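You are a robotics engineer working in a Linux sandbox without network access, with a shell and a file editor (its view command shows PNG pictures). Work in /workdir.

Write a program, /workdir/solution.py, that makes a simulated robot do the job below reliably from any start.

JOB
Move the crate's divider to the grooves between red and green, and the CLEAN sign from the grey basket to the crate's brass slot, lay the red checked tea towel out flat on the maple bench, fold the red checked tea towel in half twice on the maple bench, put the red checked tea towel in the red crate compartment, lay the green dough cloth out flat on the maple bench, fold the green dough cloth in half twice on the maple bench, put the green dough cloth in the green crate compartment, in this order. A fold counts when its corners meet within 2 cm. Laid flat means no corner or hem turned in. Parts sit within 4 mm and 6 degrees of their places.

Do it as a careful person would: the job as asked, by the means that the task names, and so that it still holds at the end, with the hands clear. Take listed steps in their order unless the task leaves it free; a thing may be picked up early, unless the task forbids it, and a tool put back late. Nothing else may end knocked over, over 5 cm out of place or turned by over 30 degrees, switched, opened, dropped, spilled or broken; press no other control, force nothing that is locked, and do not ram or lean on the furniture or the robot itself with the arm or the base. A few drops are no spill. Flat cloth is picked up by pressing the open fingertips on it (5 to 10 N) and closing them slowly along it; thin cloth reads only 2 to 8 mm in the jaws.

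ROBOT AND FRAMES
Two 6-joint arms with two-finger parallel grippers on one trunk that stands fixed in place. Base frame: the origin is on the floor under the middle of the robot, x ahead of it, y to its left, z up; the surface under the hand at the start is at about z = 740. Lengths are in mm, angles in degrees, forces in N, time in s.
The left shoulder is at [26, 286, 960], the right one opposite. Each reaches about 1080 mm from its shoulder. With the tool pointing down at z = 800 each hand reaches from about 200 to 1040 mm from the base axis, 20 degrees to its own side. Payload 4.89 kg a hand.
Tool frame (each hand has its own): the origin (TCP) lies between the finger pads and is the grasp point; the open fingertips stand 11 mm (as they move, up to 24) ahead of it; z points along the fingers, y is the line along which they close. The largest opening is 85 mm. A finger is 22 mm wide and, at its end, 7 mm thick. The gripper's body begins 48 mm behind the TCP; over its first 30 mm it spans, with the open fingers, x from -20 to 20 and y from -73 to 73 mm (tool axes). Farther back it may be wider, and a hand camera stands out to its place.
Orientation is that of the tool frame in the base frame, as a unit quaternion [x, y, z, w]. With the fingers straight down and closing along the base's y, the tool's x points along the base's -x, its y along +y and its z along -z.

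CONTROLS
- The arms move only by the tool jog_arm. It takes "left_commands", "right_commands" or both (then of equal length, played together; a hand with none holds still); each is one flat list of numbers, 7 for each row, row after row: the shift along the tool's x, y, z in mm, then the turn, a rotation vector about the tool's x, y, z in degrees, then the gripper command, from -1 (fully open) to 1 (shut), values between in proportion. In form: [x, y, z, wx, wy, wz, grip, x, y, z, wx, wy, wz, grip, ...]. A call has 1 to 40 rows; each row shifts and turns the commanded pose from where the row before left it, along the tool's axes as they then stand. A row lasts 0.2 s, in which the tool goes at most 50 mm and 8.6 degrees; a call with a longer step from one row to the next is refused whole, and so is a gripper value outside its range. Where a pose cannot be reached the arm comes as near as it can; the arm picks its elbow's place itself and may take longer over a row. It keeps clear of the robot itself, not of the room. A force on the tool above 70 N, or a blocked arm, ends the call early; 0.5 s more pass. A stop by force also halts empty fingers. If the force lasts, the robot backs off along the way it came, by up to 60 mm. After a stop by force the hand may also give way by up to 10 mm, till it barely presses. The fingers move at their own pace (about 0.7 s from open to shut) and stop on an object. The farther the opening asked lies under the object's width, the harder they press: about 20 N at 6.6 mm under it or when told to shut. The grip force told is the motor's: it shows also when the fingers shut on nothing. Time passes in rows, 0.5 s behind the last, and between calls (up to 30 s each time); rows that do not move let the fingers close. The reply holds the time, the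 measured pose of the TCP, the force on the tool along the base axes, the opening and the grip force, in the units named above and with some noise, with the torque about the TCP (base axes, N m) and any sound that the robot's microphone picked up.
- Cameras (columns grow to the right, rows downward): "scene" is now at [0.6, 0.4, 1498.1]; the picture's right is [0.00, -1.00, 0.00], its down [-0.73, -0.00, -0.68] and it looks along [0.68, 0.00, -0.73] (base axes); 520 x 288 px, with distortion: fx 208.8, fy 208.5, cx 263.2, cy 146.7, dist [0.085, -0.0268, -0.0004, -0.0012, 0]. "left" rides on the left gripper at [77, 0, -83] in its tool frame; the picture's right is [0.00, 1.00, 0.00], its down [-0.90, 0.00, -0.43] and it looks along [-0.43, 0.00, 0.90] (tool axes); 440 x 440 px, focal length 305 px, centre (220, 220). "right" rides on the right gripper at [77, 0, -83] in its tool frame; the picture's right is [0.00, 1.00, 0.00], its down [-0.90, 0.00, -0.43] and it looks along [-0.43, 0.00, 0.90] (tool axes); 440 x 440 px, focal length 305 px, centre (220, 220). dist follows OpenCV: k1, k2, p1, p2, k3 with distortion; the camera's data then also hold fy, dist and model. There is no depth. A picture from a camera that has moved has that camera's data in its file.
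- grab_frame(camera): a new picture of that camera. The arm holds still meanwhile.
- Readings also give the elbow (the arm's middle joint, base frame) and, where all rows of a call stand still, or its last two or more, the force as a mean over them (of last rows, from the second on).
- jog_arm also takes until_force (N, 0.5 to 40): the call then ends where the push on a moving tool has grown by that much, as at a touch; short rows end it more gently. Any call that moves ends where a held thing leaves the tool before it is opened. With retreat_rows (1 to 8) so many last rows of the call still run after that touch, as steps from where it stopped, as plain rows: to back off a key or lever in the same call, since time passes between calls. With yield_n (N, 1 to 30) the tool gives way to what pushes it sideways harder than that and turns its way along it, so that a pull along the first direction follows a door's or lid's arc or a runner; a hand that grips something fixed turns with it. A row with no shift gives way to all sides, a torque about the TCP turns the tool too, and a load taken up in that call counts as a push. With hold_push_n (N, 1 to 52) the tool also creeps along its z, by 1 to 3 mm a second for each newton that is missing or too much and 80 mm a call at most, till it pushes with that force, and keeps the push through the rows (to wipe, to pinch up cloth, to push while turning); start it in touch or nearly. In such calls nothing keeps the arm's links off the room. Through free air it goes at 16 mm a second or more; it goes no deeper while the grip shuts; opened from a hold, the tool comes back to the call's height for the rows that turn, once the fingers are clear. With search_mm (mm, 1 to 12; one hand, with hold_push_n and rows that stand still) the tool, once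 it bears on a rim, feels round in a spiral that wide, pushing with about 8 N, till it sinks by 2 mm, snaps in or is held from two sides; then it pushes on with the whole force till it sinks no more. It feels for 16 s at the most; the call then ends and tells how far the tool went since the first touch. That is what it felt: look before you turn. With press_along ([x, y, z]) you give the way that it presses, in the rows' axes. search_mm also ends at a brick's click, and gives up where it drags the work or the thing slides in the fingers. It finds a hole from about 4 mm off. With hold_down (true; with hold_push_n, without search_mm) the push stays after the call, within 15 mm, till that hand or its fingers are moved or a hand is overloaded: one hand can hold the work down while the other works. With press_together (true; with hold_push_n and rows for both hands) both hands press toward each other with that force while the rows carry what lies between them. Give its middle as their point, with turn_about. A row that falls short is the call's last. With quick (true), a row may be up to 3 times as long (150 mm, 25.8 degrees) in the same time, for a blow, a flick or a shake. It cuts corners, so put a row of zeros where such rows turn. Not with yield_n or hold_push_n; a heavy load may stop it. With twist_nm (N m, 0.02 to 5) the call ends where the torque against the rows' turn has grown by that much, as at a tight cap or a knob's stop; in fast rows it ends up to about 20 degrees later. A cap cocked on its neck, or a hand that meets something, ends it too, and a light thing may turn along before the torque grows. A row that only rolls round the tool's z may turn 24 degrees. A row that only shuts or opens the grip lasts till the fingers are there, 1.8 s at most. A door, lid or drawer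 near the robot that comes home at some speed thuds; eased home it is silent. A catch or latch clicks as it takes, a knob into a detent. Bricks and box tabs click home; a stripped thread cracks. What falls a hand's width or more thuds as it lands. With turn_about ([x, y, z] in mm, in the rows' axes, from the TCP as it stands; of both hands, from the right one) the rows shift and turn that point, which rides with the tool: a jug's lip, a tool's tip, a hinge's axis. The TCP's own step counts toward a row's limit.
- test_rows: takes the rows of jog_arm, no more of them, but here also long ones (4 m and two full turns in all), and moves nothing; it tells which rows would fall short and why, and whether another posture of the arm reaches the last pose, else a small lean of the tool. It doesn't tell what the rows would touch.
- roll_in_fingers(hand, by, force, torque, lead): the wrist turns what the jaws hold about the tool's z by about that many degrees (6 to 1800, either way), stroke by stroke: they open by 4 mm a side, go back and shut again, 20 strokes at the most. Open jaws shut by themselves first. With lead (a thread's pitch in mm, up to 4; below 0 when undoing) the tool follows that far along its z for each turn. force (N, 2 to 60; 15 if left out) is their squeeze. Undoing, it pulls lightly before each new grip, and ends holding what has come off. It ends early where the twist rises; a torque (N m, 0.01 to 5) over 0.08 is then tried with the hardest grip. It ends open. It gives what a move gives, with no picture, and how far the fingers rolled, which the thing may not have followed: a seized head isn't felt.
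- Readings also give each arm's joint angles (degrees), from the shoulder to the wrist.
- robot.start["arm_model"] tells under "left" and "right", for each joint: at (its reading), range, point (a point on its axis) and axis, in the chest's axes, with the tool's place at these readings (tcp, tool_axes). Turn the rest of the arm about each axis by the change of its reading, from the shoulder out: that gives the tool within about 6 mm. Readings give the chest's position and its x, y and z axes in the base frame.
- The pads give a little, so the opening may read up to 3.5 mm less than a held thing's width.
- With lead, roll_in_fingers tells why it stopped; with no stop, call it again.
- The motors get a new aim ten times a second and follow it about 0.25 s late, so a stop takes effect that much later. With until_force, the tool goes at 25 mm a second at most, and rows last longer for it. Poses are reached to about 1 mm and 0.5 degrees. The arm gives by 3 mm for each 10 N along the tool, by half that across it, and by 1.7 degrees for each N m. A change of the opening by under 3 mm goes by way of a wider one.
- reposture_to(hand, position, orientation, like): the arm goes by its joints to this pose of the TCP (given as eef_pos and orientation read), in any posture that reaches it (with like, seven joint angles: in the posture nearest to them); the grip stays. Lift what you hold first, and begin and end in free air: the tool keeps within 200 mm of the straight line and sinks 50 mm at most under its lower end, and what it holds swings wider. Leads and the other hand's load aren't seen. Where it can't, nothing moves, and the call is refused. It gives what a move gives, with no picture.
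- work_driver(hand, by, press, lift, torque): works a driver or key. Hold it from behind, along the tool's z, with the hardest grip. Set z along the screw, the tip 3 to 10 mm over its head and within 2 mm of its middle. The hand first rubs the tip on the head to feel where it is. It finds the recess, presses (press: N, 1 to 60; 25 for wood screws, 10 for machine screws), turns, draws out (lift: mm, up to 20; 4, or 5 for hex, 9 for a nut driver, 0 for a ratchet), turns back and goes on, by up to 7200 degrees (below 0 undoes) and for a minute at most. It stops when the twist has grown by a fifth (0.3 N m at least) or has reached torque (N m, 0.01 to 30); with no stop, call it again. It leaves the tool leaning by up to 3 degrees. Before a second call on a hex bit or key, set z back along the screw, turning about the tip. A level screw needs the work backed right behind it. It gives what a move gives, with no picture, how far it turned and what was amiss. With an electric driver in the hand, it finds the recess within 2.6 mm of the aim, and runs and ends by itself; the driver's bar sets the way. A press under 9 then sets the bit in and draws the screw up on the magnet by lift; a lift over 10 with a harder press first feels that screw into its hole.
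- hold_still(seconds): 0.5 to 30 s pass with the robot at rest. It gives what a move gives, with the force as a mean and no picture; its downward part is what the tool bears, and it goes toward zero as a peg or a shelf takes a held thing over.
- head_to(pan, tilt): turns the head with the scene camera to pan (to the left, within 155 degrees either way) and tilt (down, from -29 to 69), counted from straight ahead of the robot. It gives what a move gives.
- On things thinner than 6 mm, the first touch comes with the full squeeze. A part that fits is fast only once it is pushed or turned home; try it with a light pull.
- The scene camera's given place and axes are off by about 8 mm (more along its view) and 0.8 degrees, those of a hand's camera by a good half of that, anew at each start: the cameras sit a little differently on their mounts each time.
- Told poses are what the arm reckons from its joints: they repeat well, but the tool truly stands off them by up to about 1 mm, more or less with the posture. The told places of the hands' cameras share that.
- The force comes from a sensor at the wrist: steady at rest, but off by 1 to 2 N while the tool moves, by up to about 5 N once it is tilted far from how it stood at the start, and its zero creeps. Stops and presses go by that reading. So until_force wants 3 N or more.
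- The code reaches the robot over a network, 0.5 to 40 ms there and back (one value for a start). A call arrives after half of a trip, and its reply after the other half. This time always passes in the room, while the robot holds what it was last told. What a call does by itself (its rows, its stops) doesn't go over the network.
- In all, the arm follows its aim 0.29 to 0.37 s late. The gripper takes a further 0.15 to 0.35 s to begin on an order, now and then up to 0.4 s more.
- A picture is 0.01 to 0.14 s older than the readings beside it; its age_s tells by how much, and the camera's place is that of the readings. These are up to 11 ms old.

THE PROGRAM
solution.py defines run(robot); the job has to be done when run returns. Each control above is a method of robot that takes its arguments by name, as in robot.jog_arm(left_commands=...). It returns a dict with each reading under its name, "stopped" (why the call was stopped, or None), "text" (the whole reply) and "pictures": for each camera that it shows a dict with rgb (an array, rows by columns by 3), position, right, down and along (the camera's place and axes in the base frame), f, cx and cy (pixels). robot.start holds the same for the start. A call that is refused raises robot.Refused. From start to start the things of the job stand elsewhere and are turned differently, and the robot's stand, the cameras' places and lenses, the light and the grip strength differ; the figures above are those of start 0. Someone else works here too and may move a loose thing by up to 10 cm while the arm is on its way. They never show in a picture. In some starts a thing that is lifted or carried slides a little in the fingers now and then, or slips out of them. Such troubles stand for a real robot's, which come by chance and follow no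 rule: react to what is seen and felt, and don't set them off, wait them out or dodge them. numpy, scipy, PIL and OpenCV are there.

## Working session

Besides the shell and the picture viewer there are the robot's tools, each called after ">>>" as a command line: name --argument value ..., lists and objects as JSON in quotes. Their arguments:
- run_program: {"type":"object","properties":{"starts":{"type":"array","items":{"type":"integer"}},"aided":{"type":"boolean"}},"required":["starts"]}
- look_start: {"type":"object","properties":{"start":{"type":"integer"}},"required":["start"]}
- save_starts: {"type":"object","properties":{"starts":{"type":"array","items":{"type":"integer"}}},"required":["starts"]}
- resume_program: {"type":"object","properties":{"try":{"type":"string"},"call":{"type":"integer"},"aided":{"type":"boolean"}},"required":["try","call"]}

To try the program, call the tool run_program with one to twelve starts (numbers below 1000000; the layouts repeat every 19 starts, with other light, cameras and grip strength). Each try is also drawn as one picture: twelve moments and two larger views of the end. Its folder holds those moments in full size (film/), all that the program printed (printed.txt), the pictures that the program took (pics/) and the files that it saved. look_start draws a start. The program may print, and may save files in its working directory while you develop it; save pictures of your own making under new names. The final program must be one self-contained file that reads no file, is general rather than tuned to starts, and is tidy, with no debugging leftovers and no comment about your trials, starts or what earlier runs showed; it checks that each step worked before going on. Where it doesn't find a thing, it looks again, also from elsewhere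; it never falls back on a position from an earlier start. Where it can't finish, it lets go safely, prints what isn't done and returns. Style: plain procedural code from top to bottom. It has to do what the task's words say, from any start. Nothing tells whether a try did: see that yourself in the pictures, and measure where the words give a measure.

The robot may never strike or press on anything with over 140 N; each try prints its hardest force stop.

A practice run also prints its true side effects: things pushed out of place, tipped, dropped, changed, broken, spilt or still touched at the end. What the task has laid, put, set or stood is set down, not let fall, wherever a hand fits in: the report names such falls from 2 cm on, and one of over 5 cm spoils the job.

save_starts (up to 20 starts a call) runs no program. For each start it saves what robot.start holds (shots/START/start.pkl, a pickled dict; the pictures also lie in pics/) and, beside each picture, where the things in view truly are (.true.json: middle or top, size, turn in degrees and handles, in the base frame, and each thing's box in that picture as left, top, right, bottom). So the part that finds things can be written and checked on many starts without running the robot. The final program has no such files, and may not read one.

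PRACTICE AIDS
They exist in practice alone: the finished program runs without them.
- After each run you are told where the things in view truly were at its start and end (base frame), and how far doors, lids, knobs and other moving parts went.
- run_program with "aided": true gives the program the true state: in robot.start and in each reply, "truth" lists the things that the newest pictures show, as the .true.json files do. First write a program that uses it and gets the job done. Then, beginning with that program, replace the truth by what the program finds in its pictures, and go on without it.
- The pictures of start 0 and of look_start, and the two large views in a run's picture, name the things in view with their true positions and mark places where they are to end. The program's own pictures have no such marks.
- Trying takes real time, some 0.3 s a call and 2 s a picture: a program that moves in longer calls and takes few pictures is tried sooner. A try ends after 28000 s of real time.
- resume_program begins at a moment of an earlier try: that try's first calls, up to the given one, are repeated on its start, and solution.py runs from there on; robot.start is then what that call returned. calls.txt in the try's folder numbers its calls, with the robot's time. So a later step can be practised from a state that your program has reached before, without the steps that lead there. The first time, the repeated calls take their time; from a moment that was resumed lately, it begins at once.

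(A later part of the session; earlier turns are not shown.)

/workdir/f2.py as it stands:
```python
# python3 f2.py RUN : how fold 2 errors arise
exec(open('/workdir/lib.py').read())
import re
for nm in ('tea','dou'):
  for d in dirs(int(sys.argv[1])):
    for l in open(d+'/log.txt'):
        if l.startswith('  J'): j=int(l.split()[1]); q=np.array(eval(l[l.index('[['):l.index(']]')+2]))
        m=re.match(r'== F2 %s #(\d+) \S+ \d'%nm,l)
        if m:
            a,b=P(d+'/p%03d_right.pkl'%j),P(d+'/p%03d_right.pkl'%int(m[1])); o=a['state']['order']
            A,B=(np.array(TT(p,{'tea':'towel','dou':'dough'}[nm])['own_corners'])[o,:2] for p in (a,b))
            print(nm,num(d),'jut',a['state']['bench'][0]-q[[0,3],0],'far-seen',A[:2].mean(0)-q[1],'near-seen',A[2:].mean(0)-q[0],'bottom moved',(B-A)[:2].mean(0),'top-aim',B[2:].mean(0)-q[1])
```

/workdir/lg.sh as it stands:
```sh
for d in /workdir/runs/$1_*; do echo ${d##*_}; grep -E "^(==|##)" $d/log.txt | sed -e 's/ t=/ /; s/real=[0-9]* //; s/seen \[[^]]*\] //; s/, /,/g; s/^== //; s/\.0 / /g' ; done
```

>>> run_program --starts '[57,60,61,62,65,66,69,75]' --aided true

```text
start 57: the program ran to its end; ended at 555 s after 182 calls; force stops 0; side effects: check towel is still touched; picture: runs/050_start57/film.png
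truly, at the start (base frame, mm): linen crate middle [734.0, -473.0, 765.0], turned 109.0 degrees; crate divider middle [576.0, -529.0, 779.0], turned 109.0 degrees; clean sign middle [436.0, 289.0, 781.0], turned -86.0 degrees; red checked tea towel middle [717.0, 308.0, 759.0], its own corners [[808.0, 422.0, 746.0], [613.0, 412.0, 768.0], [653.0, 195.0, 747.0], [811.0, 207.0, 749.0]], 32% lying open; maple bench top [810.0, -10.0, 740.0], turned 90.0 degrees; red crate compartment top [641.0, -506.0, 746.0], turned 109.0 degrees; green dough cloth middle [545.0, 298.0, 758.0], its own corners [[617.0, 385.0, 767.0], [445.0, 386.0, 753.0], [459.0, 193.0, 745.0], [645.0, 208.0, 745.0]], 45% lying open; green crate compartment top [827.0, -440.0, 746.0], turned 109.0 degrees; grey wash basket middle [629.0, 302.0, 767.0], turned -86.0 degrees
truly, at the end (base frame, mm): linen crate middle [653.0, -442.0, 765.0], turned 91.0 degrees; crate divider middle [660.0, -441.0, 779.0], turned 91.0 degrees; clean sign middle [848.0, -438.0, 781.0], turned 91.0 degrees; red checked tea towel middle [610.0, -49.0, 742.0], its own corners [[760.0, 173.0, 741.0], [478.0, 132.0, 741.0], [465.0, -256.0, 741.0], [728.0, -224.0, 744.0]], 99% lying open; maple bench top [810.0, -10.0, 740.0], turned 90.0 degrees; red crate compartment top [555.0, -445.0, 746.0], turned 91.0 degrees; green dough cloth middle [538.0, 330.0, 757.0], its own corners [[631.0, 417.0, 745.0], [443.0, 425.0, 753.0], [444.0, 231.0, 745.0], [642.0, 235.0, 745.0]], 48% lying open; green crate compartment top [753.0, -440.0, 746.0], turned 91.0 degrees; grey wash basket middle [621.0, 329.0, 767.0], turned -90.0 degrees

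start 60: the program ran to its end; ended at 558 s after 228 calls; force stops 0; side effects: none; picture: runs/050_start60/film.png
truly, at the start (base frame, mm): linen crate middle [657.0, -360.0, 765.0], turned 56.0 degrees; crate divider middle [518.0, -267.0, 779.0], turned 56.0 degrees; clean sign middle [387.0, 401.0, 781.0], turned -102.0 degrees; red checked tea towel middle [662.0, 343.0, 759.0], its own corners [[781.0, 429.0, 746.0], [590.0, 471.0, 767.0], [571.0, 252.0, 747.0], [726.0, 221.0, 749.0]], 33% lying open; maple bench top [760.0, 40.0, 740.0], turned 90.0 degrees; red crate compartment top [575.0, -305.0, 746.0], turned 56.0 degrees; green dough cloth middle [494.0, 380.0, 758.0], its own corners [[586.0, 445.0, 767.0], [421.0, 492.0, 753.0], [383.0, 301.0, 745.0], [566.0, 266.0, 745.0]], 46% lying open; green crate compartment top [740.0, -415.0, 746.0], turned 56.0 degrees; grey wash basket middle [576.0, 361.0, 767.0], turned -102.0 degrees
truly, at the end (base frame, mm): linen crate middle [658.0, -360.0, 765.0], turned 57.0 degrees; crate divider middle [664.0, -362.0, 779.0], turned 56.0 degrees; clean sign middle [821.0, -467.0, 781.0], turned 56.0 degrees; red checked tea towel middle [597.0, -312.0, 753.0], its own corners [[588.0, -434.0, 747.0], [580.0, -432.0, 752.0], [583.0, -434.0, 749.0], [591.0, -433.0, 749.0]], 25% lying open; maple bench top [760.0, 40.0, 740.0], turned 90.0 degrees; red crate compartment top [576.0, -305.0, 746.0], turned 57.0 degrees; green dough cloth middle [759.0, -386.0, 761.0], its own corners [[714.0, -464.0, 758.0], [675.0, -303.0, 805.0], [780.0, -328.0, 747.0], [714.0, -472.0, 758.0]], 36% lying open; green crate compartment top [741.0, -415.0, 746.0], turned 57.0 degrees; grey wash basket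 middle [574.0, 361.0, 767.0], turned -101.0 degrees

start 61: the program ran to its end; ended at 613 s after 245 calls; force stops 0; side effects: none; picture: runs/050_start61/film.png
truly, at the start (base frame, mm): linen crate middle [749.0, -103.0, 765.0], turned -85.0 degrees; crate divider middle [916.0, -89.0, 779.0], turned -85.0 degrees; clean sign middle [426.0, 514.0, 781.0], turned -92.0 degrees; red checked tea towel middle [707.0, 504.0, 759.0], its own corners [[809.0, 609.0, 746.0], [614.0, 618.0, 768.0], [632.0, 398.0, 747.0], [790.0, 394.0, 749.0]], 32% lying open; maple bench top [810.0, 190.0, 740.0], turned 90.0 degrees; red crate compartment top [847.0, -94.0, 746.0], turned -85.0 degrees; green dough cloth middle [535.0, 511.0, 758.0], its own corners [[614.0, 590.0, 767.0], [444.0, 609.0, 753.0], [439.0, 415.0, 745.0], [625.0, 412.0, 745.0]], 46% lying open; green crate compartment top [650.0, -111.0, 746.0], turned -85.0 degrees; grey wash basket middle [618.0, 507.0, 767.0], turned -92.0 degrees
truly, at the end (base frame, mm): linen crate middle [750.0, -103.0, 765.0], turned -85.0 degrees; crate divider middle [744.0, -105.0, 779.0], turned -85.0 degrees; clean sign middle [555.0, -120.0, 781.0], turned -85.0 degrees; red checked tea towel middle [867.0, -140.0, 759.0], its own corners [[946.0, -198.0, 781.0], [942.0, -182.0, 774.0], [948.0, -185.0, 765.0], [940.0, -179.0, 755.0]], 20% lying open; maple bench top [810.0, 190.0, 740.0], turned 90.0 degrees; red crate compartment top [848.0, -95.0, 746.0], turned -85.0 degrees; green dough cloth middle [685.0, -159.0, 761.0], its own corners [[750.0, -142.0, 821.0], [744.0, -216.0, 749.0], [753.0, -155.0, 797.0], [742.0, -130.0, 813.0]], 22% lying open; green crate compartment top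 [651.0, -112.0, 746.0], turned -85.0 degrees; grey wash basket middle [618.0, 506.0, 767.0], turned -92.0 degrees

start 62: the program ran to its end; ended at 532 s after 225 calls; force stops 0; side effects: none; picture: runs/050_start62/film.png
truly, at the start (base frame, mm): linen crate middle [684.0, -294.0, 765.0], turned 127.0 degrees; crate divider middle [550.0, -394.0, 779.0], turned 127.0 degrees; clean sign middle [390.0, 407.0, 781.0], turned -92.0 degrees; red checked tea towel middle [671.0, 397.0, 759.0], its own corners [[774.0, 502.0, 746.0], [578.0, 511.0, 768.0], [597.0, 291.0, 747.0], [754.0, 287.0, 749.0]], 32% lying open; maple bench top [760.0, 140.0, 740.0], turned 90.0 degrees; red crate compartment top [605.0, -353.0, 746.0], turned 127.0 degrees; green dough cloth middle [499.0, 404.0, 758.0], its own corners [[579.0, 484.0, 768.0], [408.0, 502.0, 753.0], [403.0, 308.0, 745.0], [589.0, 305.0, 745.0]], 46% lying open; green crate compartment top [764.0, -234.0, 746.0], turned 127.0 degrees; grey wash basket middle [583.0, 400.0, 767.0], turned -92.0 degrees
truly, at the end (base frame, mm): linen crate middle [680.0, -296.0, 765.0], turned 125.0 degrees; crate divider middle [685.0, -291.0, 779.0], turned 125.0 degrees; clean sign middle [839.0, -183.0, 781.0], turned 125.0 degrees; red checked tea towel middle [654.0, -365.0, 763.0], its own corners [[743.0, -399.0, 747.0], [736.0, -355.0, 807.0], [746.0, -359.0, 807.0], [750.0, -360.0, 789.0]], 20% lying open; maple bench top [760.0, 140.0, 740.0], turned 90.0 degrees; red crate compartment top [600.0, -353.0, 746.0], turned 125.0 degrees; green dough cloth middle [754.0, -215.0, 759.0], its own corners [[848.0, -273.0, 752.0], [632.0, -188.0, 748.0], [848.0, -268.0, 747.0], [845.0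, -269.0, 749.0]], 26% lying open; green crate compartment top [761.0, -238.0, 746.0], turned 125.0 degrees; grey wash basket middle [580.0, 399.0, 767.0], turned -91.0 degrees

start 65: the program ran to its end; ended at 499 s after 205 calls; force stops 0; side effects: none; picture: runs/050_start65/film.png
truly, at the start (base frame, mm): linen crate middle [578.0, -307.0, 765.0], turned 105.0 degrees; crate divider middle [416.0, -349.0, 779.0], turned 105.0 degrees; clean sign middle [376.0, 369.0, 781.0], turned -93.0 degrees; red checked tea towel middle [657.0, 354.0, 759.0], its own corners [[762.0, 457.0, 746.0], [566.0, 470.0, 768.0], [581.0, 250.0, 747.0], [739.0, 243.0, 749.0]], 32% lying open; maple bench top [760.0, 90.0, 740.0], turned 90.0 degrees; red crate compartment top [482.0, -332.0, 746.0], turned 105.0 degrees; green dough cloth middle [486.0, 364.0, 758.0], its own corners [[567.0, 443.0, 766.0], [396.0, 464.0, 753.0], [388.0, 270.0, 745.0], [574.0, 264.0, 745.0]], 46% lying open; green crate compartment top [674.0, -282.0, 746.0], turned 105.0 degrees; grey wash basket middle [569.0, 359.0, 767.0], turned -93.0 degrees
truly, at the end (base frame, mm): linen crate middle [587.0, -440.0, 765.0], turned 90.0 degrees; crate divider middle [594.0, -438.0, 779.0], turned 90.0 degrees; clean sign middle [782.0, -440.0, 781.0], turned 90.0 degrees; red checked tea towel middle [580.0, -4.0, 745.0], its own corners [[611.0, -130.0, 741.0], [701.0, -50.0, 744.0], [720.0, -39.0, 741.0], [599.0, -132.0, 744.0]], 35% lying open; maple bench top [760.0, 90.0, 740.0], turned 90.0 degrees; red crate compartment top [489.0, -439.0, 746.0], turned 90.0 degrees; green dough cloth middle [479.0, 380.0, 757.0], its own corners [[569.0, 467.0, 745.0],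 [384.0, 475.0, 754.0], [385.0, 279.0, 745.0], [583.0, 284.0, 745.0]], 50% lying open; green crate compartment top [687.0, -440.0, 746.0], turned 90.0 degrees; grey wash basket middle [562.0, 379.0, 767.0], turned -90.0 degrees

start 66: the program ran to its end; ended at 817 s after 285 calls; force stops 0; side effects: check towel is still touched; picture: runs/050_start66/film.png
truly, at the start (base frame, mm): linen crate middle [706.0, -254.0, 765.0], turned 87.0 degrees; crate divider middle [538.0, -246.0, 779.0], turned 87.0 degrees; clean sign middle [490.0, 505.0, 781.0], turned -95.0 degrees; red checked tea towel middle [770.0, 482.0, 759.0], its own corners [[877.0, 582.0, 746.0], [682.0, 600.0, 768.0], [691.0, 380.0, 747.0], [848.0, 369.0, 749.0]], 32% lying open; maple bench top [860.0, 190.0, 740.0], turned 90.0 degrees; red crate compartment top [607.0, -249.0, 746.0], turned 87.0 degrees; green dough cloth middle [598.0, 497.0, 758.0], its own corners [[682.0, 573.0, 766.0], [512.0, 599.0, 753.0], [498.0, 405.0, 745.0], [684.0, 394.0, 745.0]], 46% lying open; green crate compartment top [805.0, -258.0, 746.0], turned 87.0 degrees; grey wash basket middle [682.0, 489.0, 767.0], turned -95.0 degrees
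truly, at the end (base frame, mm): linen crate middle [681.0, -357.0, 765.0], turned 91.0 degrees; crate divider middle [688.0, -357.0, 779.0], turned 91.0 degrees; clean sign middle [876.0, -356.0, 781.0], turned 91.0 degrees; red checked tea towel middle [654.0, 25.0, 742.0], its own corners [[470.0, -135.0, 740.0], [485.0, 157.0, 740.0], [698.0, 165.0, 741.0], [721.0, -114.0, 741.0]], 78% lying open; maple bench top [860.0, 190.0, 740.0], turned 90.0 degrees; green dough cloth middle [575.0, 376.0, 757.0], its own corners [[669.0, 462.0, 745.0], [479.0, 472.0, 754.0], [481.0, 276.0, 745.0], [678.0, 280.0, 745.0]], 48% lying open; green crate compartment top [781.0, -356.0, 746.0], turned 91.0 degrees; grey wash basket middle [657.0, 375.0, 767.0], turned -90.0 degrees

start 69: the program ran to its end; ended at 542 s after 229 calls; force stops 0; side effects: none; picture: runs/050_start69/film.png
truly, at the start (base frame, mm): linen crate middle [649.0, -293.0, 765.0], turned 174.0 degrees; crate divider middle [631.0, -459.0, 779.0], turned 174.0 degrees; clean sign middle [339.0, 385.0, 781.0], turned -89.0 degrees; red checked tea towel middle [620.0, 389.0, 759.0], its own corners [[717.0, 498.0, 746.0], [522.0, 498.0, 768.0], [551.0, 280.0, 747.0], [709.0, 283.0, 749.0]], 32% lying open; maple bench top [710.0, 90.0, 740.0], turned 90.0 degrees; red crate compartment top [639.0, -391.0, 746.0], turned 174.0 degrees; green dough cloth middle [448.0, 388.0, 758.0], its own corners [[524.0, 471.0, 767.0], [353.0, 481.0, 753.0], [357.0, 287.0, 745.0], [543.0, 293.0, 745.0]], 46% lying open; green crate compartment top [659.0, -194.0, 746.0], turned 174.0 degrees; grey wash basket middle [532.0, 388.0, 767.0], turned -89.0 degrees
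truly, at the end (base frame, mm): linen crate middle [648.0, -295.0, 765.0], turned 172.0 degrees; crate divider middle [647.0, -288.0, 779.0], turned 172.0 degrees; clean sign middle [674.0, -101.0, 781.0], turned 172.0 degrees; red checked tea towel middle [642.0, -364.0, 755.0], its own corners [[746.0, -333.0, 747.0], [751.0, -338.0, 767.0], [754.0, -334.0, 766.0], [757.0, -336.0, 763.0]], 22% lying open; maple bench top [710.0, 90.0, 740.0], turned 90.0 degrees; red crate compartment top [635.0, -392.0, 746.0], turned 172.0 degrees; green dough cloth middle [646.0, -184.0, 758.0], its own corners [[749.0, -160.0, 757.0], [540.0, -267.0, 754.0], [754.0, -168.0, 747.0], [755.0, -154.0, 747.0]], 27% lying open; green crate compartment top [661.0, -196.0, 746.0], turned 172.0 degrees; grey wash basket middle [533.0, 387.0, 767.0], turned -90.0 degrees

start 75: the program ran to its end; ended at 517 s after 214 calls; force stops 0; side effects: none; picture: runs/050_start75/film.png
truly, at the start (base frame, mm): linen crate middle [765.0, -360.0, 765.0], turned -51.0 degrees; crate divider middle [896.0, -255.0, 779.0], turned -51.0 degrees; clean sign middle [489.0, 286.0, 781.0], turned -88.0 degrees; red checked tea towel middle [770.0, 296.0, 759.0], its own corners [[865.0, 408.0, 746.0], [669.0, 403.0, 768.0], [703.0, 185.0, 747.0], [861.0, 192.0, 749.0]], 32% lying open; maple bench top [860.0, 40.0, 740.0], turned 90.0 degrees; red crate compartment top [842.0, -298.0, 746.0], turned -51.0 degrees; green dough cloth middle [598.0, 291.0, 758.0], its own corners [[672.0, 376.0, 766.0], [500.0, 382.0, 753.0], [509.0, 189.0, 745.0], [694.0, 198.0, 745.0]], 46% lying open; green crate compartment top [687.0, -422.0, 746.0], turned -51.0 degrees; grey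 wash basket middle [681.0, 293.0, 767.0], turned -88.0 degrees
truly, at the end (base frame, mm): linen crate middle [760.0, -362.0, 765.0], turned -48.0 degrees; crate divider middle [755.0, -367.0, 779.0], turned -48.0 degrees; clean sign middle [614.0, -492.0, 781.0], turned -48.0 degrees; red checked tea towel middle [844.0, -283.0, 754.0], its own corners [[956.0, -325.0, 747.0], [953.0, -327.0, 752.0], [956.0, -328.0, 750.0], [956.0, -324.0, 749.0]], 24% lying open; maple bench top [860.0, 40.0, 740.0], turned 90.0 degrees; red crate compartment top [834.0, -297.0, 746.0], turned -48.0 degrees; green dough cloth middle [692.0, -419.0, 753.0], its own corners [[783.0, -444.0, 762.0], [769.0, -439.0, 747.0], [780.0, -441.0, 748.0], [789.0, -435.0, 747.0]], 28% lying open; green crate compartment top [686.0, -428.0, 746.0], turned -48.0 degrees
```

```bash
cd /workdir; ./lg.sh 050 | cut -c1-160; python3 f2.py 50
```

```text
start57
## {'inset': 24} 14
## CRASH Traceback (most recent call last):
start60
## {'inset': 24} 14
flat tea #100 214 87/22 100/9
F1 tea #109 243 306 207 298 208 far(-5,-2,-3) near(-8,5,6)
F2 tea #123 273 147 211 151 214 far(-5,-4,-2) near(0,4,2) tb(-4,-3,3) S 10
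ST tea #137 312 far(-2,-3,-2) near(-3,0,3) tb(-6,-4,2) S 11 top 774.0
flat dou #170 422 85/23x 100/17
F1 dou #179 449 276 138 286 142 far(-19,7,0) near(-22,16,-3)
F2 dou #193 480 141 147 119 150 far(-22,6,0) near(-8,-7,-3) tb(16,32,4) S 45
ST dou #207 521 far(-104,-36,58) near(-5,7,0) tb(72,-136,-18) S 182 top 805.0
start61
## {'inset': 45} 14
flat tea #102 222 80/40 99/11
F1 tea #111 247 301 208 298 208 far(-4,0,-2) near(-12,6,-9)
F2 tea #125 278 149 214 143 215 far(-3,1,-2) near(-4,6,4) tb(-4,6,4) S 13
ST tea #139 318 far(4,-19,26) near(-6,3,10) tb(2,5,2) S 32 top 798.0
flat dou #186 477 81/25 99/19 98/15 100/15
F1 dou #195 505 282 139 283 132 far(-4,12,-1) near(-15,-9,-4)
F2 dou #210 537 143 136 144 148 far(-7,11,-2) near(-15,-2,19) tb(15,2,16) S 29
ST dou #224 575 far(-13,-61,-48) near(6,-12,8) tb(2,50,45) S 109 top 822.0
start62
## {'inset': 24} 14
flat tea #103 216 79/26 100/9
F1 tea #112 240 301 207 298 207 far(-3,0,-2) near(-9,7,-5)
F2 tea #126 272 148 213 142 213 far(-2,0,-2) near(-5,6,3) tb(-2,6,4) S 12
ST tea #140 310 far(-29,-30,-43) near(-5,8,1) tb(8,21,38) S 75 top 811.0
flat dou #166 394 86/19 100/13
F1 dou #175 425 279 139 285 135 far(-3,10,-1) near(-14,1,-14)
F2 dou #189 456 136 138 138 145 far(-3,9,-2) near(0,1,3) tb(-2,-2,4) S 10
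ST dou #204 496 far(-135,188,1) near(1,-6,4) tb(64,-96,4) S 234 top 800.0
start65
## {'inset': 45} 14
flat tea #116 249 81/19 100/8
F1 tea #125 273 298 208 298 210 far(-3,0,-2) near(-11,3,5)
## watch jut_out AttributeError("'NoneType' object has no attribute 'round'")
F2 tea #146 317 False far(-3,0,-2) near(-3,5,-9) tb(-235,26,-68) S 251
flat tea #182 444 43/14 56/29 77/26 99/8
F1 tea #191 467 304 207 295 211 far(5,-2,-3) near(6,5,-4)
F2 tea #205 499 198 208 176 219 far(12,2,-3) near(-19,-11,3) tb(106,86,0) S 153
## CRASH Traceback (most recent call last):
start66
## {'inset': 45} 14
flat tea #135 330 81/25 100/17 95/18 96/20 100/7
F1 tea #144 359 300 207 297 210 far(-3,-4,-4) near(-3,2,-1)
## watch jut_out AttributeError("'NoneType' object has no attribute 'round'")
F2 tea #168 408 False far(-3,-4,-4) near(0,1,-5) tb(-224,-2,-76) S 239
## CRASH Traceback (most recent call last):
start69
## {'inset': 24} 7
flat tea #108 232 81/20 100/8
F1 tea #117 260 300 208 303 211 far(-1,-1,-2) near(-5,5,1)
F2 tea #131 291 148 211 147 220 far(-2,-1,-2) near(-2,5,2) tb(-1,4,4) S 9
ST tea #145 330 far(0,11,-16) near(-5,2,1) tb(0,-2,12) S 21 top 786.0
flat dou #171 415 85/16 100/13
F1 dou #180 437 279 139 279 130 far(-1,9,-1) near(-5,4,-2)
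F2 dou #194 468 141 136 138 148 far(1,12,-2) near(-16,11,22) tb(12,4,10) S 29
ST dou #208 507 far(-145,185,7) near(-7,4,10) tb(82,-88,2) S 242 top 793.0
start75
## {'inset': 24} 14
flat tea #87 189 81/25 100/7
F1 tea #96 212 301 207 298 208 far(-3,0,-3) near(-7,4,1)
F2 tea #110 244 148 210 144 217 far(-3,-1,-2) near(0,5,2) tb(-2,1,3) S 6
ST tea #124 282 far(-1,-1,-2) near(-2,2,2) tb(-4,-2,3) S 7 top 778.0
flat dou #149 378 87/20 100/13
F1 dou #158 401 280 141 285 136 far(-9,11,-1) near(-9,6,-4)
F2 dou #172 432 138 139 142 149 far(-10,9,-2) near(-12,5,20) tb(12,0,9) S 24
ST dou #186 469 far(-7,9,-1) near(-11,-2,15) tb(10,-6,7) S 21 top 775.0
tea 60 jut [25.1 28.1] far-seen [-4. -1.] near-seen [9.5 0.5] bottom moved [-3.5  4. ] top-aim [-12.   0.]
tea 61 jut [21.8 27.8] far-seen [-2.  2.] near-seen [4.5 4. ] bottom moved [1.5 0.5] top-aim [-4.  9.]
tea 62 jut [21.4 27.4] far-seen [-2.   1.5] near-seen [2.5 3.5] bottom moved [3.  0.5] top-aim [-1.5  8. ]
tea 65 jut [21.2 26.2] far-seen [-4.  0.] near-seen [1.5 4. ] bottom moved [-8.  1.] top-aim [93.5 87.5]
tea 69 jut [24.2 28.2] far-seen [-2.5  0. ] near-seen [5.  0.5] bottom moved [ 4.5 -0.5] top-aim [1.  3.5]
tea 75 jut [23.1 27.1] far-seen [-0.5  0.5] near-seen [4.5 2. ] bottom moved [ 2. -2.] top-aim [-1.  -0.5]
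dou 60 jut [25.1 23.1] far-seen [-7.5  3. ] near-seen [-5. 13.] bottom moved [2.5 4. ] top-aim [11.  38.5]
dou 61 jut [19.8 22.8] far-seen [-1.5  5. ] near-seen [2. 7.] bottom moved [-17.   -3.5] top-aim [-3.5  3. ]
dou 62 jut [24.4 23.4] far-seen [1.5 3. ] near-seen [3.  4.5] bottom moved [-3.   2.5] top-aim [-3.   3.5]
dou 69 jut [21.2 29.2] far-seen [-0.5  3. ] near-seen [-2.  3.] bottom moved [-13.  -9.] top-aim [-1.  -2.5]
dou 75 jut [21.1 26.1] far-seen [-3.   3.5] near-seen [-2.5  5. ] bottom moved [-9. 10.] top-aim [ 0.  13.5]
```

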